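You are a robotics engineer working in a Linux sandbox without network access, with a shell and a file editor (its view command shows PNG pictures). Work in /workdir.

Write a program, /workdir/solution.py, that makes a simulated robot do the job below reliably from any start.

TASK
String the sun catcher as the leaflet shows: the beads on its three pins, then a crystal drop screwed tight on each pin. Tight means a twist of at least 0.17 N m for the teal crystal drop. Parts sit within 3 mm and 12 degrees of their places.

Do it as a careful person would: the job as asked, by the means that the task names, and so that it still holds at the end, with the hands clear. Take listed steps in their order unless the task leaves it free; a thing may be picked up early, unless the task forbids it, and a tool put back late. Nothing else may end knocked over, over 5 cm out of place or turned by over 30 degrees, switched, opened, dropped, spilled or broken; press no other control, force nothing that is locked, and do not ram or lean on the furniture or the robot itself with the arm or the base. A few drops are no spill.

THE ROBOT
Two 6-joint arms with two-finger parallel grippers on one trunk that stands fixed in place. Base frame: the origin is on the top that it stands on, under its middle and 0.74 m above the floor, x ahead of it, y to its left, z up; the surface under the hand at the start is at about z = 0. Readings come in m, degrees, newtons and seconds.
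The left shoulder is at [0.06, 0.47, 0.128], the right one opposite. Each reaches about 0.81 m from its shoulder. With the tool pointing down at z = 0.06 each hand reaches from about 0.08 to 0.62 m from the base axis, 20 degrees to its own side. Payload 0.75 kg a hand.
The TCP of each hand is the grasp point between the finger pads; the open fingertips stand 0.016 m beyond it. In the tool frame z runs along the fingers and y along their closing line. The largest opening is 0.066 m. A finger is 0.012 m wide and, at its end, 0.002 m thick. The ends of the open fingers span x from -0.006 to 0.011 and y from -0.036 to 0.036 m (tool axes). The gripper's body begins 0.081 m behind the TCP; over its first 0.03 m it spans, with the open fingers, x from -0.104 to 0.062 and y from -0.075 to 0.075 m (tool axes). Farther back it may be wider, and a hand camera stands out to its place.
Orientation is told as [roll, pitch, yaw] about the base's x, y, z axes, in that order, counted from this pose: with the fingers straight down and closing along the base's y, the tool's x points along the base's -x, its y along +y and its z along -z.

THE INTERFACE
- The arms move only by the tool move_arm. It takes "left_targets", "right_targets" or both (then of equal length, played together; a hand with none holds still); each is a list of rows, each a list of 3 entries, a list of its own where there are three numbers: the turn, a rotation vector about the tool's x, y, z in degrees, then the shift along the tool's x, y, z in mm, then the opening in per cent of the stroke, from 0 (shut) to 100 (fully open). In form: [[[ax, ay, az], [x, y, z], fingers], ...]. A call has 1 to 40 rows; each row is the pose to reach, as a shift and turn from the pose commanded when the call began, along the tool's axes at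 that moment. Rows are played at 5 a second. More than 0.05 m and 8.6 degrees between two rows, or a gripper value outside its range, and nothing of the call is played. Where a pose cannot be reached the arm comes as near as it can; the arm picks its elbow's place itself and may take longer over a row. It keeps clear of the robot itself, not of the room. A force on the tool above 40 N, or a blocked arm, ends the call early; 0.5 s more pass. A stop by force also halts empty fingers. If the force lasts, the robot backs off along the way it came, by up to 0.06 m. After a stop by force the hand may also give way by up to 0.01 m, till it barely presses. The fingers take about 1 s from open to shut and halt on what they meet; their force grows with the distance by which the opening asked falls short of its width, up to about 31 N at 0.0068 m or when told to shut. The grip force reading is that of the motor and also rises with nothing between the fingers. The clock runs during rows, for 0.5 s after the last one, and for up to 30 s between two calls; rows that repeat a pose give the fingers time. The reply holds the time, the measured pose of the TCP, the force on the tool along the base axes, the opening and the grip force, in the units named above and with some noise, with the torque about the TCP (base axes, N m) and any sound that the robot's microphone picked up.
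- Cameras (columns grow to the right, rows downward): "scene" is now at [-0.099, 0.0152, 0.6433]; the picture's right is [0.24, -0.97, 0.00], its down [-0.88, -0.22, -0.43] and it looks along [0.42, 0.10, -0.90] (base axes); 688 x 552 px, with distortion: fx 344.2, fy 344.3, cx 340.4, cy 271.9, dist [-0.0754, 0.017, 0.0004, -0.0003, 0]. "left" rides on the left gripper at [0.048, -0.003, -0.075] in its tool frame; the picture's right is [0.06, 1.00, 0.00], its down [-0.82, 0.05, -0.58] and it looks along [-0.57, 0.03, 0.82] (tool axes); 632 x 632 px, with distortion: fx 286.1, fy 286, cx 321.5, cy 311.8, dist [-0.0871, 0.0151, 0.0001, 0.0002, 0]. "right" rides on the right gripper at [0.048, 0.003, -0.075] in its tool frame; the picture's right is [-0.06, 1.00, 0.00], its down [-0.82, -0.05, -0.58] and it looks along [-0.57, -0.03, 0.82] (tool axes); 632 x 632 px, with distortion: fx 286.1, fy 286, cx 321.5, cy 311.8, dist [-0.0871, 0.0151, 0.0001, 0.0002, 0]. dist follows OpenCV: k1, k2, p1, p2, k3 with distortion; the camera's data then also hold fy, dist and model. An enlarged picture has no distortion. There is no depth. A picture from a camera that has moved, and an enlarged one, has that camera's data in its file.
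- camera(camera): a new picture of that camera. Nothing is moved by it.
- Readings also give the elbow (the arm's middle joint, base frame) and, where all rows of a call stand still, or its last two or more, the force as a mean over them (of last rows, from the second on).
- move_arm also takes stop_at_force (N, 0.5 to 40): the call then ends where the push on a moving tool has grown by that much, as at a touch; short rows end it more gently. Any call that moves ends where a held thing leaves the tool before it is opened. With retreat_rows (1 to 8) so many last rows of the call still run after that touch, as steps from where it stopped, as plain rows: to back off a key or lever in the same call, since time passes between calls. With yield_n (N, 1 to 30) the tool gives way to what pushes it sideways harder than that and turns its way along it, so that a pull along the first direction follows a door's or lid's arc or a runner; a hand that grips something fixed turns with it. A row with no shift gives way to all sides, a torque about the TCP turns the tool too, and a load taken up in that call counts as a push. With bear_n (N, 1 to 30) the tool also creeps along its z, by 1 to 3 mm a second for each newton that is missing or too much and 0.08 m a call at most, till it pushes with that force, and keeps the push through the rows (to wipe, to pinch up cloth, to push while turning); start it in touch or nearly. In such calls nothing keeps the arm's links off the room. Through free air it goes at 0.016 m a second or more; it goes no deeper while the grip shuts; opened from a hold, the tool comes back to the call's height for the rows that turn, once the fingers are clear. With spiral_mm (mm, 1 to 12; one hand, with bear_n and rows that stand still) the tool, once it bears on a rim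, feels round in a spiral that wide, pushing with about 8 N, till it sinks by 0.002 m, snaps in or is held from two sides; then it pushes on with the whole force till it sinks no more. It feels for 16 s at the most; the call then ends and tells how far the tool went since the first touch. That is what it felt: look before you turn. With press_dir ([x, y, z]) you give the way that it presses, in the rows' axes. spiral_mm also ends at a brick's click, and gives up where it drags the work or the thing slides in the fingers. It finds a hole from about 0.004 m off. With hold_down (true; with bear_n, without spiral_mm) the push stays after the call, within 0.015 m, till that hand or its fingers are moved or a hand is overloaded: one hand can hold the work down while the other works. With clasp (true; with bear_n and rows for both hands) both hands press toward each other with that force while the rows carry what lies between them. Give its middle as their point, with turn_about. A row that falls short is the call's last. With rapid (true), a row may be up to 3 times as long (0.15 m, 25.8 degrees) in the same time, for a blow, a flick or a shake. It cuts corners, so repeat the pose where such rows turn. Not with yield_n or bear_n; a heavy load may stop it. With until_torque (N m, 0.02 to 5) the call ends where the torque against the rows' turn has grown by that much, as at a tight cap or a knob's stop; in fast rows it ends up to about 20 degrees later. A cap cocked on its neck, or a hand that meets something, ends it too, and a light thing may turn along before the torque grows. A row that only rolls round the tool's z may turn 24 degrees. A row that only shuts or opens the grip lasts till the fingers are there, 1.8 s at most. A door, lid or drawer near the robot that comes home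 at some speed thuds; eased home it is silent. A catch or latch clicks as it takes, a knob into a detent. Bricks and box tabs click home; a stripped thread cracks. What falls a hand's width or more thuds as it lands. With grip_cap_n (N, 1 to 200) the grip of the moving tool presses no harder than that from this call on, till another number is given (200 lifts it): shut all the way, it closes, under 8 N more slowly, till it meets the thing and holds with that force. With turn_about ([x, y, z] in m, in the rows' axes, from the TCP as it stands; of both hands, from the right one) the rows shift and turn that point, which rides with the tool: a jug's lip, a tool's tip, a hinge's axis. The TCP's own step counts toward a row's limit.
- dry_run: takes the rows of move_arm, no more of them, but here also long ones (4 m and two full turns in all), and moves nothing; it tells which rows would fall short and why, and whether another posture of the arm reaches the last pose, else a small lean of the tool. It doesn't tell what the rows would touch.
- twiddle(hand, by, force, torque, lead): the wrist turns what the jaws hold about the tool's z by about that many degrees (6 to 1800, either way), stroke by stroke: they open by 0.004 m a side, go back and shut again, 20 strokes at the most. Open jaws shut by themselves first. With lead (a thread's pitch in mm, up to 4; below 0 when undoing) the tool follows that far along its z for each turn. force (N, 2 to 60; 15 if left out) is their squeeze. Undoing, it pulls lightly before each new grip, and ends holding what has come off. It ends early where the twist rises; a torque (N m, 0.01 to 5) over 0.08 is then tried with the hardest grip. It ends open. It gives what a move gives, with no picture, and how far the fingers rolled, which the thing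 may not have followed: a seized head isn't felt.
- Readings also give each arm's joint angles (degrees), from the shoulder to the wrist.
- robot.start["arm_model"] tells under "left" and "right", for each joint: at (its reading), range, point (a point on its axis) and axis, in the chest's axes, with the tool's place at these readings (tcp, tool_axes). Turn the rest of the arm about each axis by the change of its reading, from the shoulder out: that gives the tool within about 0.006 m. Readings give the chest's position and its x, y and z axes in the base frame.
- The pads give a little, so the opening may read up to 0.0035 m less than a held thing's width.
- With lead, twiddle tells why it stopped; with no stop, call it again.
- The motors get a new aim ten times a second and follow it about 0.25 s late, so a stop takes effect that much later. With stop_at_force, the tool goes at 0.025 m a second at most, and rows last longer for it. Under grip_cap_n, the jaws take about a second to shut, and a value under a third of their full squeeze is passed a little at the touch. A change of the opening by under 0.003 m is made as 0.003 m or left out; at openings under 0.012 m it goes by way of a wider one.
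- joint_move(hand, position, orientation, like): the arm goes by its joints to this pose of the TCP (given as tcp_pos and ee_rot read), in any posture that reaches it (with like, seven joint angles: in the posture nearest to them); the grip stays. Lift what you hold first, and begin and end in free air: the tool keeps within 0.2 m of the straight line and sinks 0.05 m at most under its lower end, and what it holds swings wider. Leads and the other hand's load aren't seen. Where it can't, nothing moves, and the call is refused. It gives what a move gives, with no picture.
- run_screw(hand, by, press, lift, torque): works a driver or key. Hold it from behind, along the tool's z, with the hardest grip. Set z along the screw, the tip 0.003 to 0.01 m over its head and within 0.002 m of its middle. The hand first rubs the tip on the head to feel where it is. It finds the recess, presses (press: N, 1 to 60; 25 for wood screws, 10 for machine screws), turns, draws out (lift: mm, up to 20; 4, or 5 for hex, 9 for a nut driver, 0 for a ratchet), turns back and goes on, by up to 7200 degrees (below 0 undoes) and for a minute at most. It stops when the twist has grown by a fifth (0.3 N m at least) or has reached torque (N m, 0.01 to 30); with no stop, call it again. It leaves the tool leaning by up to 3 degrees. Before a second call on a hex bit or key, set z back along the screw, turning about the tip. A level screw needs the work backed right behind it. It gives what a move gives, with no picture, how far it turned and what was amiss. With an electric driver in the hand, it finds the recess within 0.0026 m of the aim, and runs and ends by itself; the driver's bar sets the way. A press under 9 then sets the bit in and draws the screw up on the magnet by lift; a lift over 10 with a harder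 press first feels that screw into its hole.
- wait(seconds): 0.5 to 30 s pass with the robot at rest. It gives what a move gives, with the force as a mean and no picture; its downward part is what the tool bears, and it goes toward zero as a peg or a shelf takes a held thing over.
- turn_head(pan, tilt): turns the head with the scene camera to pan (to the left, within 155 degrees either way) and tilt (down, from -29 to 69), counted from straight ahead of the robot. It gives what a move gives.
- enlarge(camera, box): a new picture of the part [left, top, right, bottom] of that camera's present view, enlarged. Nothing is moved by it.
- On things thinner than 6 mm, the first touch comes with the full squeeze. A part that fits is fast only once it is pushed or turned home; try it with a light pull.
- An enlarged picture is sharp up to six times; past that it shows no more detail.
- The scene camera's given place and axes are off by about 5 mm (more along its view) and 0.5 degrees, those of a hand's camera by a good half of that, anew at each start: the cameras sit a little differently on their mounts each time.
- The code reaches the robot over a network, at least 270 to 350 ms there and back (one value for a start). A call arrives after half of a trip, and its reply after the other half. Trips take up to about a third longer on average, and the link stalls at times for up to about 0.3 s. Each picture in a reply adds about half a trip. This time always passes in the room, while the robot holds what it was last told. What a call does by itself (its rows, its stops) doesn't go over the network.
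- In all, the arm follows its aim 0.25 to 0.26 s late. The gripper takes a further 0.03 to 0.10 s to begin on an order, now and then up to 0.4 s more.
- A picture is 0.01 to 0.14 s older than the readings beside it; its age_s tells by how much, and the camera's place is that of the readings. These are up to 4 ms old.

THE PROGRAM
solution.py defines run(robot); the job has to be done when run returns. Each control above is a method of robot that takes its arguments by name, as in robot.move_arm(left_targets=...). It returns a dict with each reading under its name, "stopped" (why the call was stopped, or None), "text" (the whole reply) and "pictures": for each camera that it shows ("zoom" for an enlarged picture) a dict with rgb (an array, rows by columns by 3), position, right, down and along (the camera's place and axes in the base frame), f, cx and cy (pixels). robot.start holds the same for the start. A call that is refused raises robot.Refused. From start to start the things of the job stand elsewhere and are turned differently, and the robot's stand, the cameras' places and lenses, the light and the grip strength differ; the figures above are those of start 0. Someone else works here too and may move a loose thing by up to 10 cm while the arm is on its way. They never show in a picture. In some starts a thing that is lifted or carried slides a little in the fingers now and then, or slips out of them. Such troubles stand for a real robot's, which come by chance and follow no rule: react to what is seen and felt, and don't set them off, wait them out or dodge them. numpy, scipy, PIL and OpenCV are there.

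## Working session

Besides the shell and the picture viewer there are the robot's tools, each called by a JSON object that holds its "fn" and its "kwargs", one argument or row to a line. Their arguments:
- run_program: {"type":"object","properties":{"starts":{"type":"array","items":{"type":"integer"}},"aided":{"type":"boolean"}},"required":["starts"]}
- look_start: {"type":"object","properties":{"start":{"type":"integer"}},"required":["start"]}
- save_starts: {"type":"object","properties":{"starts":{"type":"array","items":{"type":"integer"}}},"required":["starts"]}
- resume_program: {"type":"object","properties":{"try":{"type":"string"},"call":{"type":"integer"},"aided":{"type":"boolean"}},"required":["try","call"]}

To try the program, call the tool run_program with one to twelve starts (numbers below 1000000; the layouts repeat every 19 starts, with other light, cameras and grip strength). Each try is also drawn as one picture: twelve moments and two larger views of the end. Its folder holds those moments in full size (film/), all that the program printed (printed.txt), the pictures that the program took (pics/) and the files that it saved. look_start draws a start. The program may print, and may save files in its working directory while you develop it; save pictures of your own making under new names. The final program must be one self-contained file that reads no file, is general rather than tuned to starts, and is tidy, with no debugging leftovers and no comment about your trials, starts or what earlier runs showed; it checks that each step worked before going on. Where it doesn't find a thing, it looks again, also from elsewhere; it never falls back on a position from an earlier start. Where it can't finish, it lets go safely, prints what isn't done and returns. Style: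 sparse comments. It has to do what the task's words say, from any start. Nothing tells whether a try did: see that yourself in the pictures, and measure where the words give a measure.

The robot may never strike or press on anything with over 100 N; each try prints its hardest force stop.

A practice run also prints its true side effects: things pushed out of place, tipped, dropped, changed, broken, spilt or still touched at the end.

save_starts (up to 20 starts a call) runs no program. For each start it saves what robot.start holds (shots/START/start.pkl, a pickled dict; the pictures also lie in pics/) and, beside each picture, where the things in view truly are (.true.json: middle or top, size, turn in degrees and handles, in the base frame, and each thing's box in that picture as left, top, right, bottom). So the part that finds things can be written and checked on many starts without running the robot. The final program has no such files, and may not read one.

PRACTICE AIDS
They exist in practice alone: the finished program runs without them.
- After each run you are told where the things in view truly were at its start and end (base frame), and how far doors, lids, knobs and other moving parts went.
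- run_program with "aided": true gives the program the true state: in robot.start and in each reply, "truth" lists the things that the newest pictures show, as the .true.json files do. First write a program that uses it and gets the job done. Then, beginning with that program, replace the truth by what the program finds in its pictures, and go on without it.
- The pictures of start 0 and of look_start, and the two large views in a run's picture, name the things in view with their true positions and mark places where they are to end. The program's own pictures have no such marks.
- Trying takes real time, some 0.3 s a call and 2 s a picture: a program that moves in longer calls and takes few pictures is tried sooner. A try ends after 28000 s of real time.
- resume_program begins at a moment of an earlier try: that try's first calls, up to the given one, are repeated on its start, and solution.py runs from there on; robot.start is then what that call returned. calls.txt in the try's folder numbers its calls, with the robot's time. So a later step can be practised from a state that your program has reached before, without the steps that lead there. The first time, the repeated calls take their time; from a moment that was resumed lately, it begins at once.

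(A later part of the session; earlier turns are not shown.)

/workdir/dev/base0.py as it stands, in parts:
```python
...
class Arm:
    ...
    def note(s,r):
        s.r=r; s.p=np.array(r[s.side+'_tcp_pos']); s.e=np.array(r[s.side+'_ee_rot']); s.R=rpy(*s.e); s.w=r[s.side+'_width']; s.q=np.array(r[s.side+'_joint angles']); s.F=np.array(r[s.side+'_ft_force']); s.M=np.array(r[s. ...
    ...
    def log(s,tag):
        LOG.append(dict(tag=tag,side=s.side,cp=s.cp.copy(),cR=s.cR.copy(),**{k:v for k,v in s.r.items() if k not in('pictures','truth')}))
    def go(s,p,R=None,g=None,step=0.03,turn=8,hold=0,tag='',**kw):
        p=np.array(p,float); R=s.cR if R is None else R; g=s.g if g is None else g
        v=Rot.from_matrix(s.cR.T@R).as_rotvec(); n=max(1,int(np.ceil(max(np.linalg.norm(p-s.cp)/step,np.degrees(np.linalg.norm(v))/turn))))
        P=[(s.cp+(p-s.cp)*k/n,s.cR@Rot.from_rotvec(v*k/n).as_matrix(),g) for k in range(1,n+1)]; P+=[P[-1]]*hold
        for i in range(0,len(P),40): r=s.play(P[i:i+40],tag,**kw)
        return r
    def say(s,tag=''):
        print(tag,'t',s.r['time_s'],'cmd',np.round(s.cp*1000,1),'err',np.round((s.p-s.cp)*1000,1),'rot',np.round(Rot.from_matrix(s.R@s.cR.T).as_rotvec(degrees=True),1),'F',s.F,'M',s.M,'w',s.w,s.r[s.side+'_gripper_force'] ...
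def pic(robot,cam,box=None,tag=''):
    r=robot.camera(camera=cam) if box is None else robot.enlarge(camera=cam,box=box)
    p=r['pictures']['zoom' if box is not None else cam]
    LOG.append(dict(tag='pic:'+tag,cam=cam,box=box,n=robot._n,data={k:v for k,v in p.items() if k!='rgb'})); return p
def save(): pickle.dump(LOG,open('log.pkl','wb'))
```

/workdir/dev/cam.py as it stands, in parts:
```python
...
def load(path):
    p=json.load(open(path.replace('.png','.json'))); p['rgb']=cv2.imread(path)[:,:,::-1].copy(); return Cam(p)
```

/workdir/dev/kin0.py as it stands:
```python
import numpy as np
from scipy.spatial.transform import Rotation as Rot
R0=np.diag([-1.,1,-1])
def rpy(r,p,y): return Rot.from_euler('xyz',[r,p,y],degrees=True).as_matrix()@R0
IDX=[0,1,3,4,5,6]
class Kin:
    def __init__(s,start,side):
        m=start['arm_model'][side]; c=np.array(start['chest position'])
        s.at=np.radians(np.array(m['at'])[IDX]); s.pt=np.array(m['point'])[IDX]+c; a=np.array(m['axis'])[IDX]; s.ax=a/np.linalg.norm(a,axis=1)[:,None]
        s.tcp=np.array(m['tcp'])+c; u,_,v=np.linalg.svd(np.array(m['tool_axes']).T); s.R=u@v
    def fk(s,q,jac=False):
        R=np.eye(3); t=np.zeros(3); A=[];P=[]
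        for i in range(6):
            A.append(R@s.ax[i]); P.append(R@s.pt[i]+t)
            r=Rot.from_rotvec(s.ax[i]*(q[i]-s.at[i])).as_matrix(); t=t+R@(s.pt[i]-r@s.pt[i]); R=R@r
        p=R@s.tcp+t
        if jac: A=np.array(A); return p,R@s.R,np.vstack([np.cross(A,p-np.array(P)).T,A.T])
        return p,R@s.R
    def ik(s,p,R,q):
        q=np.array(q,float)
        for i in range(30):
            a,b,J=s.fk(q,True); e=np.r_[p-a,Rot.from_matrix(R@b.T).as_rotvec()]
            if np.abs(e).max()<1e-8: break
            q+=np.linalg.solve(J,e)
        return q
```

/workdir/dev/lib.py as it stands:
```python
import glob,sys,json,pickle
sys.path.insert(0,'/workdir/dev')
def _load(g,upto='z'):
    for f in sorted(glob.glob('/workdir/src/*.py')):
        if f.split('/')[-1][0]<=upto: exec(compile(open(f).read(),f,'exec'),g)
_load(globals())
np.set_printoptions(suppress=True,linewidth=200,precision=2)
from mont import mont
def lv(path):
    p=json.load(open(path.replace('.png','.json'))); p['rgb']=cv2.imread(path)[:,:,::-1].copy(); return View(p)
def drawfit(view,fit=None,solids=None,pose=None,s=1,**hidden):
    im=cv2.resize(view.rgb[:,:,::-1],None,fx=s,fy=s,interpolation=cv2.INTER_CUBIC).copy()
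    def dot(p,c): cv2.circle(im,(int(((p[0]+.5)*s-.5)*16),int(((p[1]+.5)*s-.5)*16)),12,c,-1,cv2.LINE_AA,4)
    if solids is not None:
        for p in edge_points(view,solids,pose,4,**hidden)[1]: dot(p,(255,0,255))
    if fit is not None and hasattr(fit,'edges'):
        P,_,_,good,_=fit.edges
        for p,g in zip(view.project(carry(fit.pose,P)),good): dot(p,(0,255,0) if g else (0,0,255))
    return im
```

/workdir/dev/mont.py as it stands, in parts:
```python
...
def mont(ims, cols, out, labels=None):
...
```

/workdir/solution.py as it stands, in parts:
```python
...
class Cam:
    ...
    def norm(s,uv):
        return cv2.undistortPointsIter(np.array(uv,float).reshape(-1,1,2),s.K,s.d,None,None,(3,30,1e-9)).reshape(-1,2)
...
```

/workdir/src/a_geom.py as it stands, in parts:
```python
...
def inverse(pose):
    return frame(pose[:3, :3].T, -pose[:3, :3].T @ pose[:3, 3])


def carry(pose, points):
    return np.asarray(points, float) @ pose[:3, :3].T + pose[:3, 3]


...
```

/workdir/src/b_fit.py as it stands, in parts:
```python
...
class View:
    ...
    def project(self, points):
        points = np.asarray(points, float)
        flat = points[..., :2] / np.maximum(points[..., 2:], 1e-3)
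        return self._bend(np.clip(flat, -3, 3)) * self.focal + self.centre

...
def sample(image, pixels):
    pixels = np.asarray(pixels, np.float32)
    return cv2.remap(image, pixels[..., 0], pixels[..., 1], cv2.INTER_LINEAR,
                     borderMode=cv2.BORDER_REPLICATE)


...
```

View /workdir/start0/pics/000_scene.png

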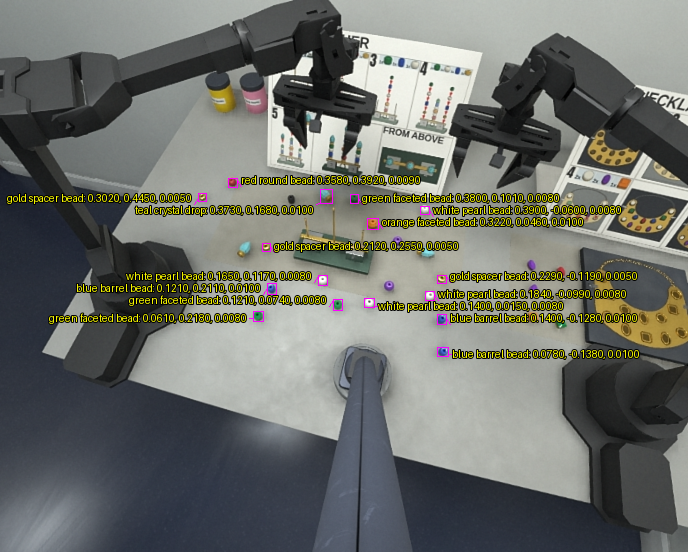

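View /workdir/start0/pics/000_left.png

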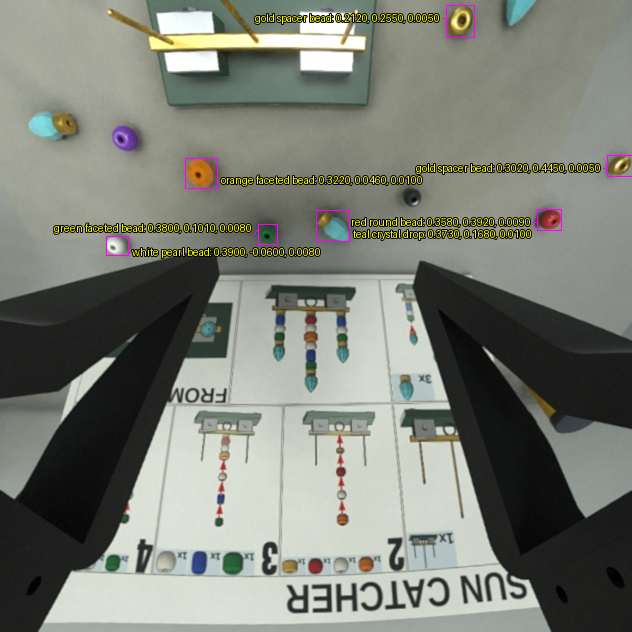

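```bash
cd /workdir; cat > dev/lag0.py <<'E'
import sys; sys.path.insert(0,'dev')
from kin0 import *; import pickle
np.set_printoptions(suppress=True,linewidth=200,precision=2)
S=pickle.load(open('shots/1/start.pkl','rb')); K=Kin(S,'left')
print(S['arm_model']['left'])
for run in ('003_start1','004_start1','005_start1'):
    L=[l for l in pickle.load(open(f'runs/{run}/log.pkl','rb')) if not l['tag'].startswith('pic') and l['side']=='left']
    A=[];T=[];Q=[];E=[]
    for l in L:
        if 'out of reach' in l['text']: break
        q0=np.radians(np.array(l['left_joint angles'])[IDX]); q=K.ik(np.array(l['left_tcp_pos']),rpy(*l['left_ee_rot']),q0); c=K.ik(l['cp'],l['cR'],q)
        J=K.fk(q,True)[2]; A.append(np.degrees(c-q)); T.append(J.T@np.r_[l['left_ft_force'],l['left_moment']]); E.append(np.degrees(q-q0)); Q.append(q)
    A=np.array(A);T=np.array(T)
    print(run,len(A),'ik-read',np.mean(E,0),np.std(E,0))
    for j in range(6):
        X=np.c_[T[:,j],np.ones(len(A))]; w=np.linalg.lstsq(X,A[:,j],rcond=None)[0]; print(j,'deg/Nm,off',w,'res',np.std(A[:,j]-X@w).round(3),'lag sd',np.std(A[:,j]).round(2),'tau range',np.percentile(T[:,j],[3,97]))
print(L[3]['text'])
E
python3 dev/lag0.py
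```

```text
{'at': [16.64, -12.58, 0.01, 98.63, 0.1, 94.98, 16.58], 'range': [[-175.0, 175.0], [-104.0, 70.0], [0.0, 0.0], [2.0, 178.0], [-175.0, 175.0], [-105.0, 126.0], [-175.0, 175.0]], 'point': [[0.06, 0.47, -0.048], [0.06, 0.47, 0.0], [0.06, 0.47, 0.0], [0.0531, 0.4721, 0.3058], [0.2443, 0.4149, 0.3196], [0.3399, 0.3864, 0.3264], [0.338, 0.3867, 0.2217]], 'axis': [[0.0, 0.0, -1.0], [0.2863, 0.9581, 0.0], [0.0, 0.0, 0.0], [0.2863, 0.9581, 0.0], [-0.9559, 0.2856, -0.0688], [0.2864, 0.9581, -0.0017], [0.0178, -0.0035, 0.9998]], 'slides': [False, False, False, False, False, False, False], 'tcp': [0.3364, 0.3871, 0.1267], 'tool_axes': [[-0.9999, 0.0003, 0.017], [0.0003, 1.0, 0.0035], [-0.017, 0.0035, -0.9999]]}Traceback (most recent call last):
  File "/workdir/dev/lag0.py", line 7, in <module>
    L=[l for l in pickle.load(open(f'runs/{run}/log.pkl','rb')) if not l['tag'].startswith('pic') and l['side']=='left']
                              ~~~~^^^^^^^^^^^^^^^^^^^^^^^^^^^^
FileNotFoundError: [Errno 2] No such file or directory: 'runs/003_start1/log.pkl'
```

```bash
cd /workdir; ls runs/*| grep -v png | head -40; sed -i "s/'003_start1','004_start1'/'004_start1'/; s/^print(S\['arm_model.*//" dev/lag0.py; python3 dev/lag0.py
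```

```text
runs/002_start1:
pics

runs/003_start1:
calls.txt
film
pics
printed.txt
solution.py

runs/004_start1:
calls.txt
film
log.pkl
pics
printed.txt
solution.py

runs/005_start1:
calls.txt
film
log.pkl
pics
printed.txt
solution.py
004_start1 119 ik-read [ 0.02  0.02 -0.03  0.03  0.01  0.01] [0.04 0.04 0.05 0.03 0.05 0.04]
0 deg/Nm,off [-0.55 -0.23] res 0.223 lag sd 0.25 tau range [-0.37  0.42]
1 deg/Nm,off [ 0.24 -0.76] res 0.381 lag sd 0.39 tau range [-0.41  0.98]
2 deg/Nm,off [-0.34 -0.14] res 0.198 lag sd 0.42 tau range [-1.6  1.7]
3 deg/Nm,off [0.01 0.8 ] res 0.054 lag sd 0.05 tau range [-0.2   0.24]
4 deg/Nm,off [ 0.08 -0.06] res 0.142 lag sd 0.15 tau range [-1.06  1.07]
5 deg/Nm,off [-4.47 -0.28] res 0.162 lag sd 0.29 tau range [-0.09  0.09]
005_start1 104 ik-read [ 0.03 -0.01 -0.   -0.    0.01  0.03] [0.05 0.04 0.05 0.06 0.04 0.09]
0 deg/Nm,off [-0.54 -0.13] res 0.33 lag sd 0.35 tau range [-0.45  0.36]
1 deg/Nm,off [-0.47 -0.17] res 0.444 lag sd 0.49 tau range [-0.68  0.82]
2 deg/Nm,off [-0.36  0.  ] res 0.328 lag sd 0.49 tau range [-1.34  1.72]
3 deg/Nm,off [0.08 0.58] res 0.392 lag sd 0.39 tau range [-0.28  0.24]
4 deg/Nm,off [-0.03 -0.01] res 0.266 lag sd 0.27 tau range [-0.89  1.32]
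5 deg/Nm,off [-5.3  -0.23] res 0.349 lag sd 0.47 tau range [-0.1   0.08]
time_s: 13.4
left_tcp_pos: [0.235, 0.1058, 0.1975]
left_ee_rot: [-0.2, 0.9, -139.4]
left_ft_force: [0.0, 2.1, 0.6]
left_moment: [0.02, -0.05, 0.04]
left_width: 0.0659
left_gripper_force: 0.1
left_joint angles: [64.7, 9.1, 0.0, 84.3, -0.8, 87.1, -74.6]
left_elbow: [0.1049, 0.374, 0.4148]
right_tcp_pos: [0.3945, -0.4695, 0.2022]
right_ee_rot: [-0.1, 1.2, -0.1]
right_ft_force: [-0.2, 0.1, 0.0]
right_moment: [0.01, 0.02, 0.02]
right_width: 0.0659
right_gripper_force: 0.0
right_joint angles: [0.2, -3.7, 0.0, 99.3, -0.1, 85.6, 0.2]
right_elbow: [0.1002, -0.47, 0.431]
left joints allow a turn about the tool's z of: [100.0, -250.0]
chest position: [0.0001, 0.0001, 0.128]
chest axes: [[1.0, 0.0, 0.0], [0.0, 1.0, 0.0], [0.0, 0.0, 1.0]]
head pan, tilt: [15.4, 61.4]
```

```bash
cd /workdir; cat dev/exp1.py; cat > dev/lag1.py <<'E'
import sys; sys.path.insert(0,'dev')
from kin0 import *; import pickle
np.set_printoptions(suppress=True,linewidth=200,precision=2,sign=' ',floatmode='fixed')
S=pickle.load(open('shots/1/start.pkl','rb')); K=Kin(S,'left')
run=sys.argv[1]; a,b=map(int,sys.argv[2:4])
L=[l for l in pickle.load(open(f'runs/{run}/log.pkl','rb')) if not l['tag'].startswith('pic') and l['side']=='left']
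pc=None
for i,l in enumerate(L):
    q0=np.radians(np.array(l['left_joint angles'])[IDX]); q=K.ik(np.array(l['left_tcp_pos']),rpy(*l['left_ee_rot']),q0); c=K.ik(l['cp'],l['cR'],q)
    if pc is not None and a<=i<b: print(i,l['time_s'],'dc',np.degrees(c-pc),'lag',np.degrees(c-q))
    pc=c
E
python3 dev/lag1.py 004_start1 8 60
```

```text
def run(robot):
    t0=time.time()
    L=Arm(robot,'left'); Rr=Arm(robot,'right')
    S=np.array([0.233,0.104,0])
    for dx,dy,z,yaw in [(0,0,.22,0),(0.05,0,.22,0),(-.05,0,.22,0),(0,.06,.20,0),(0,-.06,.2,0),(0,0,.19,0),(0,0,.19,-30),(0,0,.19,-60),(0,0,.19,-90),(0,0,.19,30),(0,0,.19,60),(0,0,.19,0),(0,0.055,.19,0),(0,0.055,.14,0),(0,0.055,.19,0),(0,-0.055,.19,0),(0,-0.055,.14,0),(0,-0.055,.19,0),(0,0,.19,0)]:
        L.go(S+[dx,dy,z],rpy(0,0,yaw),hold=1); L.say(); pic(robot,'left')
    print('real',time.time()-t0)
    pic(robot,'scene')
    for ax in range(3):
        for sg,n in ((1,8),(-1,16),(1,8)):
            for i in range(n):
                d=np.zeros(3); d[ax]=sg*0.001
                L.go(L.cp+d,tag='step'); L.say('step%d'%ax)
                if i%4==3: pic(robot,'left',tag='step')
    print('real',time.time()-t0)
    for g in (40,28,20,0):
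        L.go(L.cp,g=g,hold=2); L.say('g'); pic(robot,'left',tag='g%d'%g)
    save()
8 21.1 dc [  0.00  -0.01   0.01  -0.02  -0.01 -29.99] lag [-0.38 -1.09  0.32  0.73 -0.33 -0.54]
9 25.6 dc [ -0.02   0.01  -0.01   0.07  -0.04 119.97] lag [-0.38 -1.01  0.14  0.64  0.02  0.36]
10 27.9 dc [-0.00 -0.01  0.01 -0.01 -0.03 30.00] lag [-0.38 -0.98  0.13  0.74 -0.01  0.15]
11 31.1 dc [  0.01   0.01  -0.02   0.00   0.05 -59.99] lag [-0.34 -0.95  0.06  0.82  0.06 -0.82]
12 33.0 dc [-3.78 -9.26 11.81 -0.00 -2.55 -3.79] lag [-0.56 -0.93  0.15  0.83  0.09 -0.78]
13 35.0 dc [-0.00  1.96  7.39  0.00 -9.35 -0.01] lag [-0.56 -0.19  0.69  0.83 -0.29 -0.69]
14 37.0 dc [ 0.00 -1.96 -7.39 -0.00  9.35  0.01] lag [-0.52 -0.96 -0.48  0.90 -0.01 -0.75]
15 39.2 dc [  6.74  19.49 -26.52   0.00   7.03   6.75] lag [ 0.07 -0.01 -0.79  0.84  0.07  0.16]
16 41.2 dc [-0.00  0.89  8.23  0.00 -9.12 -0.01] lag [-0.00 -0.13  0.10  0.87  0.06  0.15]
17 43.2 dc [ 0.00 -0.89 -8.23 -0.00  9.12  0.01] lag [ 0.04 -1.09 -0.57  0.82 -0.05  0.12]
18 45.1 dc [ -2.96 -10.23  14.70  -0.00  -4.47  -2.96] lag [-0.50 -1.23  0.28  0.82 -0.11 -0.68]
19 47.2 dc [-0.13  0.08 -0.11 -0.00  0.03 -0.13] lag [-0.60 -1.04  0.09  0.78 -0.01 -0.67]
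20 48.3 dc [-0.13  0.08 -0.11 -0.00  0.03 -0.13] lag [-0.59 -0.91 -0.05  0.78 -0.00 -0.66]
21 49.4 dc [-0.13  0.08 -0.11 -0.00  0.03 -0.13] lag [-0.57 -0.84 -0.15  0.78  0.03 -0.64]
22 50.4 dc [-0.13  0.08 -0.11 -0.00  0.03 -0.13] lag [-0.51 -0.73 -0.30  0.83 -0.02 -0.59]
23 52.1 dc [-0.13  0.08 -0.12 -0.00  0.03 -0.13] lag [-0.61 -0.62 -0.37  0.83 -0.05 -0.58]
24 53.2 dc [-0.13  0.09 -0.12 -0.00  0.03 -0.13] lag [-0.52 -0.54 -0.42  0.84 -0.08 -0.50]
25 54.2 dc [-0.13  0.09 -0.12 -0.00  0.03 -0.13] lag [-0.64 -0.48 -0.47  0.84 -0.10 -0.61]
26 55.2 dc [-0.13  0.09 -0.12 -0.00  0.03 -0.13] lag [-0.62 -0.40 -0.47  0.79 -0.07 -0.59]
27 56.7 dc [ 0.13 -0.09  0.12  0.00 -0.03  0.13] lag [-0.48 -0.54 -0.23  0.79 -0.18 -0.45]
28 57.7 dc [ 0.13 -0.09  0.12  0.00 -0.03  0.13] lag [-0.36 -0.54 -0.21  0.84 -0.07 -0.34]
29 58.8 dc [ 0.13 -0.09  0.12  0.00 -0.03  0.13] lag [-0.24 -0.62 -0.08  0.84 -0.12 -0.21]
30 59.8 dc [ 0.13 -0.08  0.12  0.00 -0.03  0.13] lag [-0.07 -0.76  0.14  0.80 -0.10 -0.04]
31 61.3 dc [ 0.13 -0.08  0.11  0.00 -0.03  0.13] lag [ 0.05 -0.87  0.28  0.80 -0.14  0.08]
32 62.3 dc [ 0.13 -0.08  0.11  0.00 -0.03  0.13] lag [ 0.12 -0.95  0.39  0.80 -0.17  0.05]
33 63.3 dc [ 0.13 -0.08  0.11  0.00 -0.03  0.13] lag [ 0.23 -0.91  0.20  0.80 -0.02  0.16]
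34 64.4 dc [ 0.13 -0.08  0.11  0.00 -0.03  0.13] lag [ 0.18 -1.04  0.33  0.84 -0.12  0.10]
35 65.9 dc [ 0.13 -0.08  0.11  0.00 -0.03  0.13] lag [ 0.10 -1.04  0.22  0.83 -0.00  0.02]
36 67.0 dc [ 0.13 -0.08  0.11  0.00 -0.03  0.13] lag [ 0.10 -1.14  0.26  0.78 -0.08  0.02]
37 68.2 dc [ 0.13 -0.08  0.11  0.00 -0.03  0.13] lag [ 0.22 -1.20  0.33  0.78 -0.10  0.14]
38 69.2 dc [ 0.13 -0.08  0.11  0.00 -0.03  0.13] lag [ 0.21 -1.28  0.39  0.78 -0.07  0.13]
39 70.8 dc [ 0.13 -0.08  0.11  0.00 -0.03  0.13] lag [ 0.10 -1.16  0.32  0.87 -0.08  0.02]
40 71.8 dc [ 0.13 -0.08  0.11  0.00 -0.03  0.13] lag [ 0.22 -1.19  0.35  0.87 -0.09  0.13]
41 72.8 dc [ 0.13 -0.08  0.11  0.00 -0.03  0.13] lag [ 0.18 -1.27  0.47  0.77 -0.16  0.11]
42 73.8 dc [ 0.13 -0.08  0.11  0.00 -0.03  0.13] lag [ 0.09 -1.16  0.25  0.81 -0.16  0.01]
43 75.4 dc [-0.13  0.08 -0.11 -0.00  0.03 -0.13] lag [-0.06 -1.05  0.10  0.81 -0.12 -0.14]
44 76.4 dc [-0.13  0.08 -0.11 -0.00  0.03 -0.13] lag [-0.19 -0.96  0.01  0.81 -0.11 -0.27]
45 77.4 dc [-0.13  0.08 -0.11 -0.00  0.03 -0.13] lag [-0.34 -0.88 -0.11  0.81 -0.08 -0.32]
46 78.5 dc [-0.13  0.08 -0.11 -0.00  0.03 -0.13] lag [-0.47 -0.79 -0.20  0.81 -0.07 -0.54]
47 80.0 dc [-0.13  0.08 -0.11 -0.00  0.03 -0.13] lag [-0.56 -0.66 -0.36  0.77  0.05 -0.64]
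48 81.0 dc [-0.13  0.08 -0.11 -0.00  0.03 -0.13] lag [-0.68 -0.58 -0.45  0.77  0.06 -0.65]
49 82.0 dc [-0.13  0.08 -0.11 -0.00  0.03 -0.13] lag [-0.62 -0.48 -0.52  0.77  0.04 -0.69]
50 83.0 dc [-0.13  0.08 -0.11 -0.00  0.03 -0.13] lag [-0.58 -0.42 -0.44  0.83  0.02 -0.66]
51 84.6 dc [-0.06 -0.17  0.24 -0.00 -0.06 -0.06] lag [-0.59 -0.62 -0.13  0.83 -0.09 -0.66]
52 85.6 dc [-0.06 -0.17  0.24 -0.00 -0.06 -0.06] lag [-0.59 -0.76  0.07  0.83 -0.14 -0.67]
53 86.7 dc [-0.06 -0.17  0.23 -0.00 -0.06 -0.06] lag [-0.55 -0.96  0.32  0.83 -0.18 -0.63]
54 87.7 dc [-0.06 -0.17  0.23 -0.00 -0.06 -0.06] lag [-0.60 -1.04  0.22  0.83 -0.01 -0.68]
55 89.2 dc [-0.06 -0.17  0.23 -0.00 -0.06 -0.06] lag [-0.61 -1.08  0.16  0.78 -0.04 -0.69]
56 90.2 dc [-0.06 -0.17  0.23 -0.00 -0.06 -0.06] lag [-0.55 -1.13  0.28  0.78 -0.11 -0.63]
57 91.3 dc [-0.06 -0.17  0.23 -0.00 -0.06 -0.06] lag [-0.45 -1.06  0.22  0.79 -0.12 -0.53]
58 92.3 dc [-0.06 -0.17  0.23 -0.00 -0.06 -0.06] lag [-0.49 -0.99  0.13  0.79 -0.10 -0.57]
59 93.8 dc [ 0.06  0.17 -0.23  0.00  0.06  0.06] lag [-0.42 -0.78 -0.15  0.79 -0.03 -0.50]
```

```bash
cd /workdir; cat dev/sfm0.py | head -30; cat dev/mont.py; cat > dev/top0.py <<'E'
from lib import *
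ims=[]
for s in map(int,sys.argv[1:]):
    v=lv(f'shots/{s}/pics/000_scene.png') if glob.glob(f'shots/{s}/pics/000_scene.png') else lv(glob.glob(f'shots/{s}/pics/*scene.png')[0])
    x,y=np.meshgrid(np.arange(680,-60,-2.),np.arange(600,-500,-2.),indexing='ij')
    P=np.stack([x,y,0*x],-1); ims.append(sample(v.rgb,v.project(carry(inverse(v.told),P)))[:,:,::-1].copy())
mont(ims,3,'view/a.png')
E
python3 dev/top0.py 0 2 4 6 8 11 14 16 18
```

```text
import sys,pickle,glob,json; sys.path.insert(0,'dev')
from kin0 import *; from cam import *
from scipy.optimize import least_squares
def blobs(rgb):
    f=cv2.GaussianBlur(rgb.astype('f4'),(0,0),0.7)+8
    bg=cv2.medianBlur(rgb,61).astype('f4')+8
    l=np.log(f); g=np.log(np.median(bg[:300].reshape(-1,3),0)); l0=l-g
    a=l0[...,0]-l0[...,1]; b=l0[...,2]-l0[...,1]; sat=np.hypot(a,b)
    v=(l-np.log(bg)).mean(2)
    out=[]
    for kind,m in (('c',sat>0.35),('white',(v>0.12)&(sat<0.15)&(l0.mean(2)>0.1))):
        m=cv2.morphologyEx(m.astype('u1'),cv2.MORPH_CLOSE,np.ones((3,3)))
        for c in cv2.findContours(m,cv2.RETR_EXTERNAL,cv2.CHAIN_APPROX_NONE)[0]:
            h=cv2.convexHull(c); A=cv2.contourArea(h)
            if A<60 or A>5000 or cv2.contourArea(c)<0.7*A: continue
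            M=cv2.moments(h); mm=np.zeros(m.shape,'u1'); cv2.fillPoly(mm,[h],1); k=kind
            if kind=='c':
                x,y=np.median(a[mm>0]),np.median(b[mm>0]); ang=np.degrees(np.arctan2(y,x))
                k='blue' if 100<ang<160 else 'purple' if 50<ang<=100 else 'red' if -15<ang<=50 else 'orange' if -60<ang<=-15 else 'gold' if -100<ang<=-60 else 'green' if -170<ang<=-100 else 'teal'
            out.append((k,M['m10']/M['m00'],M['m01']/M['m00'],A))
    return out
def moved(c,x):
    d=Cam.__new__(Cam); d.__dict__.update(c.__dict__); d.p=c.p+x[:3]; d.R=Rot.from_rotvec(x[3:]).as_matrix()@c.R; return d
def locate(c,T):
    B=blobs(c.rgb); P=np.array([t[1] for t in T]); best=None
    U=np.array([b[1:3] for b in B]); same=np.array([[t[0]==b[0] for b in B] for t in T])
    for yaw in (-6,-3,0,3,6):
      x=np.r_[0,0,0,0,0,np.radians(yaw)]; uv=moved(c,x).proj(P); front=((P-c.p)@c.R[:,2])>0.4*np.linalg.norm(P-c.p,axis=1)
      for i,j in zip(*np.nonzero(same)):
        if not front[i] or np.linalg.norm(U[j]-uv[i])>70: continue
import sys, cv2, numpy as np
def mont(ims, cols, out, labels=None):
    h=max(i.shape[0] for i in ims); w=max(i.shape[1] for i in ims)
    rows=(len(ims)+cols-1)//cols
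    M=np.zeros((rows*h,cols*w,3),np.uint8)
    for k,i in enumerate(ims):
        r,c=divmod(k,cols); M[r*h:r*h+i.shape[0],c*w:c*w+i.shape[1]]=i
        if labels: cv2.putText(M,str(labels[k]),(c*w+3,r*h+14),cv2.FONT_HERSHEY_SIMPLEX,0.5,(0,255,255),1)
    cv2.imwrite(out,M)
```

View /workdir/view/a.png

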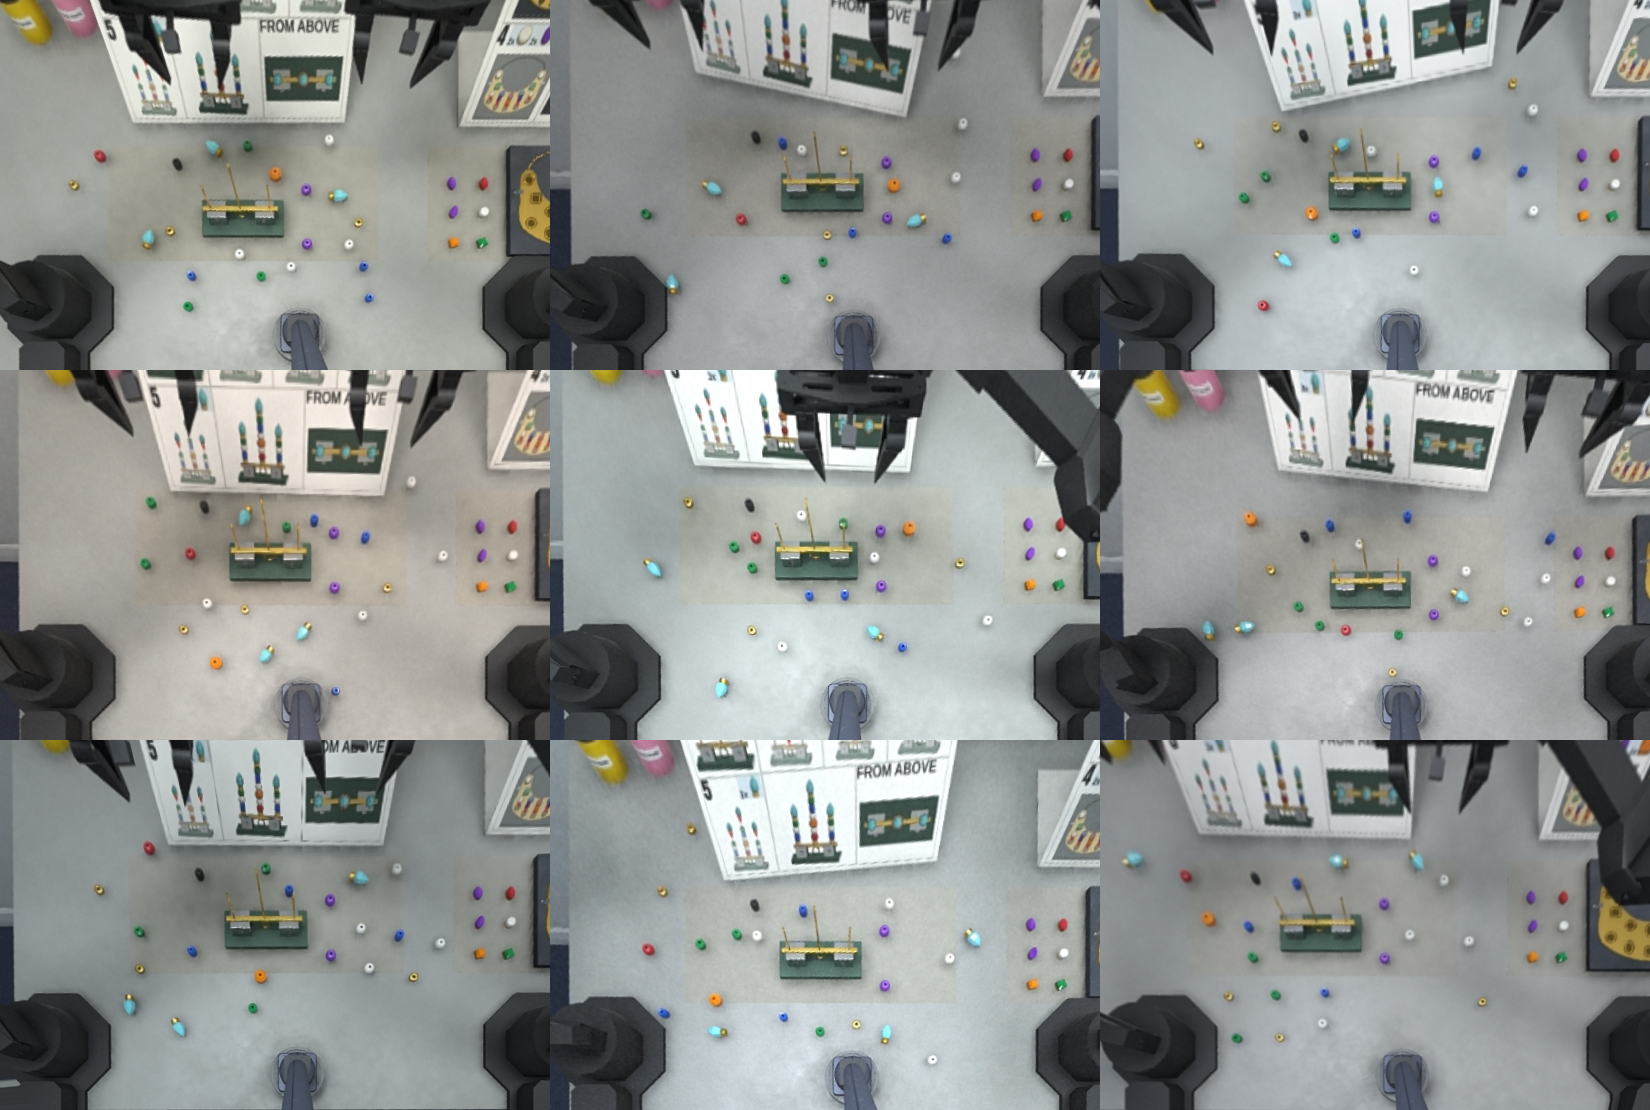

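```bash
cd /workdir
cat > dev/exp3.py <<'E'
def run(robot):
    import kin0
E
cat > dev/exp3.py <<'E'
def run(robot):
    L=Arm(robot,'left'); Rr=Arm(robot,'right'); rng=np.random.default_rng(2)
    def sync(A,p,e):
        r=robot.joint_move(hand=A.side,position=list(p),orientation=list(e),like=[float(x) for x in A.q]); A.note(r); A.cp=np.array(p); A.cR=rpy(*e); A.log('sync'); A.say('sync')
        return r
    r=sync(L,[round(float(x),4) for x in L.p],[float(x) for x in L.e]); print(r['text'])
    r=sync(Rr,[round(float(x),4) for x in Rr.p],[float(x) for x in Rr.e])
    Rr.go([0.3,-0.47,0.25],rpy(0,0,0))
    for i in range(14):
        p=np.array([rng.uniform(0.15,0.33),rng.uniform(-0.02,0.35),rng.uniform(0.2,0.25)])
        if i>8: p=np.array([rng.uniform(0.15,0.3),rng.uniform(0.3,0.33),rng.uniform(0.06,0.1)])
        if i==9: L.go([p[0],p[1],0.22])
        L.go(p,rpy(rng.uniform(-10,10),rng.uniform(-10,10),rng.uniform(-100,30)),hold=1,tag='big')
        if i%2==0:
            d=rng.normal(size=3); d*=0.008/np.linalg.norm(d); v=rng.normal(size=3)*0.02
            for s in (1,-1): L.go(L.cp+s*d,Rot.from_rotvec(s*v).as_matrix()@L.cR,tag='small')
    L.go([0.25,0.3,0.25],rpy(0,0,0))
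    if SHOW:
        for k,(e,g) in enumerate([(0,100),(-90,100),(-180,100),(-90,30),(0,30)]):
            R=Rot.from_euler('y',50,degrees=True).as_matrix()@rpy(0,0,e)
            if k==2: L.go([0.2,0.15,0.3],Rot.from_euler('y',50,degrees=True).as_matrix()@rpy(0,0,-130))
            L.go([0.16,0.12,0.27],R,g=g,hold=2); L.say('show')
            c=pic(robot,'scene'); X=L.p-L.R[:,2]*0.07-np.array(c['position']); z=X@np.array(c['along']); u=c['cx']+c['f']*X@np.array(c['right'])/z; v=c['cy']+c['f']*X@np.array(c['down'])/z
            pic(robot,'scene',[int(u-125),max(0,int(v-100)),int(u+125),max(0,int(v-100))+200],'hand')
        L.go([0.25,0.3,0.25],rpy(0,0,0))
        for row in ([[0,0,0],[200,-300,0],100],[[0,0,0],[200,100,150],100],[[0,0,0],[-500,0,0],100]):
            r=robot.dry_run(left_targets=[row]); print({k:v for k,v in r.items()})
    save()
E
(cat dev/base0.py; echo "SHOW=True"; cat dev/exp3.py) > solution.py
```

```text
(no output)
```

{"fn": "run_program", "kwargs": {
  "starts": [1],
  "aided": true
}}

```text
start 1: the program ran to its end; ended at 87 s after 53 calls; force stops 0; side effects: none; picture: runs/006_start1/film.png
truly, at the start (base frame, m): gold spacer bead middle [0.134, 0.33, 0.005], turned 146.0 degrees; blue barrel bead middle [0.245, 0.445, 0.01], turned -98.0 degrees; white pearl bead middle [0.35, 0.069, 0.008], turned 117.0 degrees; green faceted bead middle [0.343, 0.362, 0.008], turned 62.0 degrees; gold spacer bead middle [0.085, -0.049, 0.005], turned 123.0 degrees; red round bead middle [0.047, 0.119, 0.009], turned -114.0 degrees; white pearl bead middle [0.21, -0.077, 0.008], turned 59.0 degrees; orange faceted bead middle [0.2, 0.227, 0.01], turned -168.0 degrees; white pearl bead middle [0.331, 0.197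, 0.008], turned -52.0 degrees; blue barrel bead middle [0.24, -0.141, 0.01], turned 47.0 degrees; green faceted bead middle [0.286, -0.104, 0.008], turned -169.0 degrees; gold spacer bead middle [0.241, -0.031, 0.005], turned -81.0 degrees; blue barrel bead middle [0.384, 0.145, 0.01], turned -99.0 degrees; white pearl bead middle [0.305, 0.097, 0.008], turned -89.0 degrees; green faceted bead middle [0.225, 0.267, 0.008], turned 73.0 degrees; teal crystal drop middle [0.154, -0.145, 0.01], turned 22.0 degrees
truly, at the end (base frame, m): gold spacer bead middle [0.134, 0.33, 0.005], turned 146.0 degrees; blue barrel bead middle [0.245, 0.445, 0.01], turned -98.0 degrees; white pearl bead middle [0.35, 0.069, 0.008], turned 117.0 degrees; green faceted bead middle [0.343, 0.362, 0.008], turned 62.0 degrees; gold spacer bead middle [0.085, -0.049, 0.005], turned 123.0 degrees; red round bead middle [0.047, 0.119, 0.009], turned -114.0 degrees; white pearl bead middle [0.21, -0.077, 0.008], turned 59.0 degrees; orange faceted bead middle [0.2, 0.227, 0.01], turned -168.0 degrees; white pearl bead middle [0.331, 0.197, 0.008], turned -52.0 degrees; blue barrel bead middle [0.24, -0.141, 0.01], turned 47.0 degrees; green faceted bead middle [0.286, -0.104, 0.008], turned -169.0 degrees; gold spacer bead middle [0.241, -0.031, 0.005], turned -81.0 degrees; blue barrel bead middle [0.384, 0.145, 0.01], turned -99.0 degrees; white pearl bead middle [0.305, 0.097, 0.008], turned -89.0 degrees; green faceted bead middle [0.225, 0.267, 0.008], turned 73.0 degrees; teal crystal drop middle [0.154, -0.145, 0.01], turned 22.0 degrees
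fall short': 'row 1 (row 1: the arm is stretched; short by 0.206 m and 0.0 degrees; no clear posture reaches the last pose from here)', 'truth': [{'name': 'gold spacer bead', 'centre': [0.134, 0.33, 0.005], 'size': [0.016, 0.016, 0.01], 'yaw': 146.0, 'tilt': 0, 'foot_top_z': [0.0, 0.01]}, {'name': 'blue barrel bead', 'centre': [0.245, 0.445, 0.01], 'size': [0.017, 0.017, 0.02], 'yaw': -98.0, 'tilt': 0, 'foot_top_z': [0.0, 0.02]}, {'name': 'white pearl bead', 'centre': [0.35, 0.069, 0.008], 'size': [0.018, 0.018, 0.015], 'yaw': 117.0, 'tilt': 0, 'foot_top_z': [0.0, 0.015]}, {'name': 'green faceted bead', 'centre': [0.343, 0.362, 0.008], 'size': [0.018, 0.018, 0.015], 'yaw': 62.0, 'tilt': 0, 'foot_top_z': [0.0, 0.015]}, {'name': 'gold spacer bead', 'centre': [0.085, -0.049, 0.005], 'size': [0.016, 0.016, 0.01], 'yaw': 123.0, 'tilt': 0, 'foot_top_z': [0.0, 0.01]}, {'name': 'red round bead', 'centre': [0.047, 0.119, 0.009], 'size': [0.02, 0.02, 0.017], 'yaw': -114.0, 'tilt': 0, 'foot_top_z': [0.0, 0.017]}, {'name': 'white pearl bead', 'centre': [0.21, -0.077, 0.008], 'size': [0.018, 0.018, 0.015], 'yaw': 59.0, 'tilt': 0, 'foot_top_z': [0.0, 0.015]}, {'name': 'orange faceted bead', 'centre': [0.2, 0.227, 0.01], 'size': [0.024, 0.024, 0.019], 'yaw': -168.0, 'tilt': 0, 'foot_top_z': [0.0, 0.019]}, {'name': 'white pearl bead', 'centre': [0.331, 0.197, 0.008], 'size': [0.018, 0.018, 0.015], 'yaw': -52.0, 'tilt': 0, 'foot_top_z': [0.0, 0.015]}, {'name': 'blue barrel bead', 'centre': [0.24, -0.141, 0.01], 'size': [0.017, 0.017, 0.02], 'yaw': 47.0, 'tilt': 0, 'foot_top_z': [0.0, 0.02]}, {'name': 'green faceted bead', 'centre': [0.286, -0.104, 0.008], 'size': [0.018, 0.018, 0.015], 'yaw': -169.0, 'tilt': 0, 'foot_top_z': [0.0, 0.015]}, {'name': 'gold spacer bead', 'centre': [0.241, -0.031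, 0.005], 'size': [0.016, 0.016, 0.01], 'yaw': -81.0, 'tilt': 0, 'foot_top_z': [0.0, 0.01]}, {'name': 'blue barrel bead', 'centre': [0.384, 0.145, 0.01], 'size': [0.017, 0.017, 0.02], 'yaw': -99.0, 'tilt': 0, 'foot_top_z': [0.0, 0.02]}, {'name': 'white pearl bead', 'centre': [0.305, 0.097, 0.008], 'size': [0.018, 0.018, 0.015], 'yaw': -89.0, 'tilt': 0, 'foot_top_z': [0.0, 0.015]}, {'name': 'green faceted bead', 'centre': [0.225, 0.267, 0.008], 'size': [0.018, 0.018, 0.015], 'yaw': 73.0, 'tilt': 0, 'foot_top_z': [0.0, 0.015]}, {'name': 'teal crystal drop', 'centre': [0.154, -0.145, 0.01], 'size': [0.02, 0.02, 0.037], 'yaw': 22.0, 'tilt': 90, 'foot_top_z': [0.0, 0.02]}], 'pictures': {}}
```

```bash
cd /workdir; cut -c1-420 runs/006_start1/printed.txt | grep -v "^right_\|^chest\|^head\|^left_"; python3 dev/lag1.py 006_start1 0 40; python3 - <<'E'
import sys,glob,cv2; sys.path.insert(0,'dev')
from mont import mont
F=sorted(glob.glob('runs/006_start1/pics/*zoom*.png')); print(F)
mont([cv2.imread(f) for f in F],3,'view/a.png')
E
```

```text
sync t 0.9 cmd [336.4 387.  254.8] err [-0.2  0.3 -1.4] rot [ 0.1  0.3 -0. ] F [ 0.6 -0.1  1.6] M [0.04 0.01 0.03] w 0.0659 0.2 
time_s: 0.9
sync t 2.0 cmd [ 394.6 -469.3  202. ] err [-0.2  0.  -1.7] rot [ 0.   0.3 -0. ] F [0.7 0.5 1.6] M [-0.03  0.05 -0.03] w 0.0659 0.1 
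show t 62.9 cmd [160. 120. 270.] err [ 4.9  1.5 -6.3] rot [1.  0.3 0.3] F [-3.3  4.4 -1.9] M [-0.01 -0.07  0.02] w 0.0659 0.0 
show t 67.5 cmd [160. 120. 270.] err [ 2.9 -0.7 -6.2] rot [1.4 0.3 0.7] F [ 2.1 -2.3  0.8] M [0.04 0.07 0.02] w 0.0659 0.0 
show t 73.2 cmd [160. 120. 270.] err [ 3.8 -0.6 -8.7] rot [1.4 0.3 0.3] F [ 3.5 -3.3  1.2] M [ 0.11 -0.01 -0.01] w 0.0659 0.0 
show t 77.9 cmd [160. 120. 270.] err [ 2.7 -0.2 -8.7] rot [1.4 0.6 0.1] F [ 0.5  0.2 -0.6] M [ 0.01 -0.03 -0.04] w 0.0199 0.1 
show t 82.5 cmd [160. 120. 270.] err [ 2.6 -0.8 -8.5] rot [1.2 0.5 0.1] F [ 0.1  0.6 -0.9] M [-0.01  0.05 -0.08] w 0.0199 0.0 
{'stopped': None, 'text': 'every row is in reach', 'every row is in reach': '', 'truth': [{'name': 'gold spacer bead', 'centre': [0.134, 0.33, 0.005], 'size': [0.016, 0.016, 0.01], 'yaw': 146.0, 'tilt': 0, 'foot_top_z': [0.0, 0.01]}, {'name': 'blue barrel bead', 'centre': [0.245, 0.445, 0.01], 'size': [0.017, 0.017, 0.02], 'yaw': -98.0, 'tilt': 0, 'foot_top_z': [0.0, 0.02]}, {'name': 'white pearl bead', 'centre': [0.
{'stopped': None, 'text': "left hand would fall short: row 1 (row 1: the arm would meet the robot's body; short by 0.022 m and 0.0 degrees; no clear posture reaches the last pose from here)", 'left hand would fall short': "row 1 (row 1: the arm would meet the robot's body; short by 0.022 m and 0.0 degrees; no clear posture reaches the last pose from here)", 'truth': [{'name': 'gold spacer bead', 'centre': [0.134, 0.3
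{'stopped': None, 'text': 'left hand would fall short: row 1 (row 1: the arm is stretched; short by 0.206 m and 0.0 degrees; no clear posture reaches the last pose from here)', 'left hand would fall short': 'row 1 (row 1: the arm is stretched; short by 0.206 m and 0.0 degrees; no clear posture reaches the last pose from here)', 'truth': [{'name': 'gold spacer bead', 'centre': [0.134, 0.33, 0.005], 'size': [0.016, 0.0
1 6.8 dc [ 50.72  16.85 -15.87   5.51  -8.31  45.55] lag [ 0.23 -0.41 -0.69  0.12 -0.29  0.37]
2 7.9 dc [-0.69 -1.54  1.56  1.39 -0.06 -0.99] lag [-0.49 -1.69  0.35  0.53 -0.39 -0.60]
3 8.9 dc [ 0.69  1.54 -1.56 -1.39  0.06  0.99] lag [ 0.20 -0.32 -0.78 -0.11 -0.30  0.43]
4 11.0 dc [-14.89 -10.74  16.55  -1.42   9.28 -21.03] lag [-0.44 -0.92  0.05 -0.04 -0.13 -0.54]
5 13.3 dc [ 13.47  27.32 -35.50   3.03   2.62  26.47] lag [ 0.12 -0.26 -1.07  0.12  0.09  0.13]
6 14.3 dc [ 0.74 -2.54  2.43 -1.14 -2.26 -1.36] lag [ 0.31 -1.58 -0.08 -0.06 -0.31 -0.65]
7 15.3 dc [-0.74  2.54 -2.43  1.14  2.26  1.36] lag [-0.42 -0.35 -0.85  0.39 -0.15  0.21]
8 18.1 dc [ -7.66 -47.32  50.98 -13.54  -2.71 -57.09] lag [ 0.01 -0.92  0.34 -0.24 -0.13 -0.24]
9 20.2 dc [ -5.60  24.07 -24.42  11.65   2.11  22.48] lag [-0.47 -0.26 -0.96  0.41  0.31  0.07]
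10 21.2 dc [ 1.55  0.81 -0.35 -0.54 -0.00  3.08] lag [ 0.24 -0.22 -1.06  0.16  0.25  0.33]
11 22.3 dc [-1.55 -0.81  0.35  0.54  0.00 -3.08] lag [-0.29 -1.19 -0.56  0.13  0.18 -0.44]
12 24.9 dc [ 21.20  31.04 -42.51   2.95   5.55  51.44] lag [ 0.17 -1.09 -0.12  0.04 -0.29  0.22]
13 28.3 dc [ -31.28  -60.90   71.57  -11.84  -15.05 -116.30] lag [ 0.23 -0.59 -0.35 -0.09  0.10 -0.07]
14 29.5 dc [-1.66  1.64 -0.72  0.79 -0.61 -2.82] lag [-0.15 -0.06 -0.99  0.21  0.11 -0.14]
15 30.5 dc [ 1.66 -1.64  0.72 -0.79  0.61  2.82] lag [ 0.97 -0.53 -0.40 -0.41  0.37  1.16]
16 33.6 dc [ 14.41  34.36 -32.05  10.71   7.17  86.80] lag [ 0.49 -0.23 -1.26  0.18  0.29  0.44]
17 35.2 dc [  2.70  -6.58   9.06 -17.29  -4.05  -5.18] lag [ 0.49 -1.01 -0.14 -0.44 -0.17 -0.15]
18 36.2 dc [-1.91 -0.51  1.11  1.17 -1.08 -1.93] lag [-0.34 -1.10 -0.09  0.08 -0.37 -0.54]
19 37.3 dc [ 1.91  0.51 -1.11 -1.17  1.08  1.93] lag [ 0.43 -0.61 -1.19 -0.21  0.21  0.39]
20 39.1 dc [  7.56 -23.21  22.24   0.54   2.26   7.28] lag [ 0.63 -0.92  0.31  0.02  0.09  0.55]
21 42.4 dc [-12.75   0.99  22.49  13.06 -30.39 -97.68] lag [-0.25 -0.33  0.00  0.14  0.02 -0.33]
22 45.4 dc [ 8.58  0.21  6.54 -5.64 -8.35 84.61] lag [ 0.82  0.22 -0.25 -0.38 -0.05  1.16]
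23 46.5 dc [-2.27 -0.28 -1.47  2.69  3.68 -3.32] lag [-0.15 -0.10 -1.10  0.33  0.22 -0.22]
24 47.6 dc [ 2.27  0.28  1.47 -2.69 -3.68  3.32] lag [ 0.82 -0.03 -0.04 -0.35 -0.30  0.84]
25 50.6 dc [-11.10   5.26  -9.50  -8.40   7.90 -80.70] lag [-0.29  0.12 -1.04 -0.09 -0.07 -0.66]
26 54.3 dc [-7.76  0.91  3.46 16.77 -1.23 85.06] lag [-0.36 -0.66 -0.01  0.23 -0.08  0.31]
27 55.3 dc [ 1.30 -0.74  1.53  0.92 -2.44  0.48] lag [ 0.32 -0.79  0.16  0.39 -0.25  0.03]
28 56.3 dc [-1.30  0.74 -1.53 -0.92  2.44 -0.48] lag [-0.43 -0.15 -0.79 -0.11  0.07 -0.37]
29 58.0 dc [-11.38   9.63  -5.31   7.94  -2.44 -35.33] lag [-0.22 -0.29 -0.80  0.19  0.17 -0.30]
30 60.2 dc [  8.94  -8.88 -30.42 -14.11  34.32  28.78] lag [ 0.61  0.07 -1.37 -0.19  0.01  0.91]
31 62.9 dc [ 12.30  33.91 -29.18  43.66  22.22  22.43] lag [ 0.59 -0.73 -0.31  0.48 -0.19  0.28]
32 67.5 dc [  0.01  -0.01  -0.00  -0.06   0.03 -90.01] lag [ 0.23 -0.80 -0.19  0.28  0.10 -0.64]
33 70.6 dc [ -6.62   0.62  -6.64  -0.19   8.89 -40.78] lag [-0.62 -0.57 -0.74  0.28  0.20 -0.66]
34 73.2 dc [  6.61  -0.65   6.67   0.15  -8.95 -49.25] lag [ 0.26 -1.09 -0.25  0.54  0.06 -0.04]
35 77.9 dc [ 0.01  0.02 -0.03  0.03  0.06 90.03] lag [ 0.20 -1.06 -0.44  0.37 -0.04  0.08]
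36 82.5 dc [-0.01  0.01  0.00  0.06 -0.03 90.01] lag [ 0.16 -1.03 -0.40  0.34  0.10  0.12]
37 85.7 dc [-12.30 -33.91  29.18 -43.66 -22.22 -22.43] lag [-0.45 -1.10  0.15 -0.02 -0.26 -0.65]
['runs/006_start1/pics/046_zoom.png', 'runs/006_start1/pics/049_zoom.png', 'runs/006_start1/pics/054_zoom.png', 'runs/006_start1/pics/057_zoom.png', 'runs/006_start1/pics/060_zoom.png']
```

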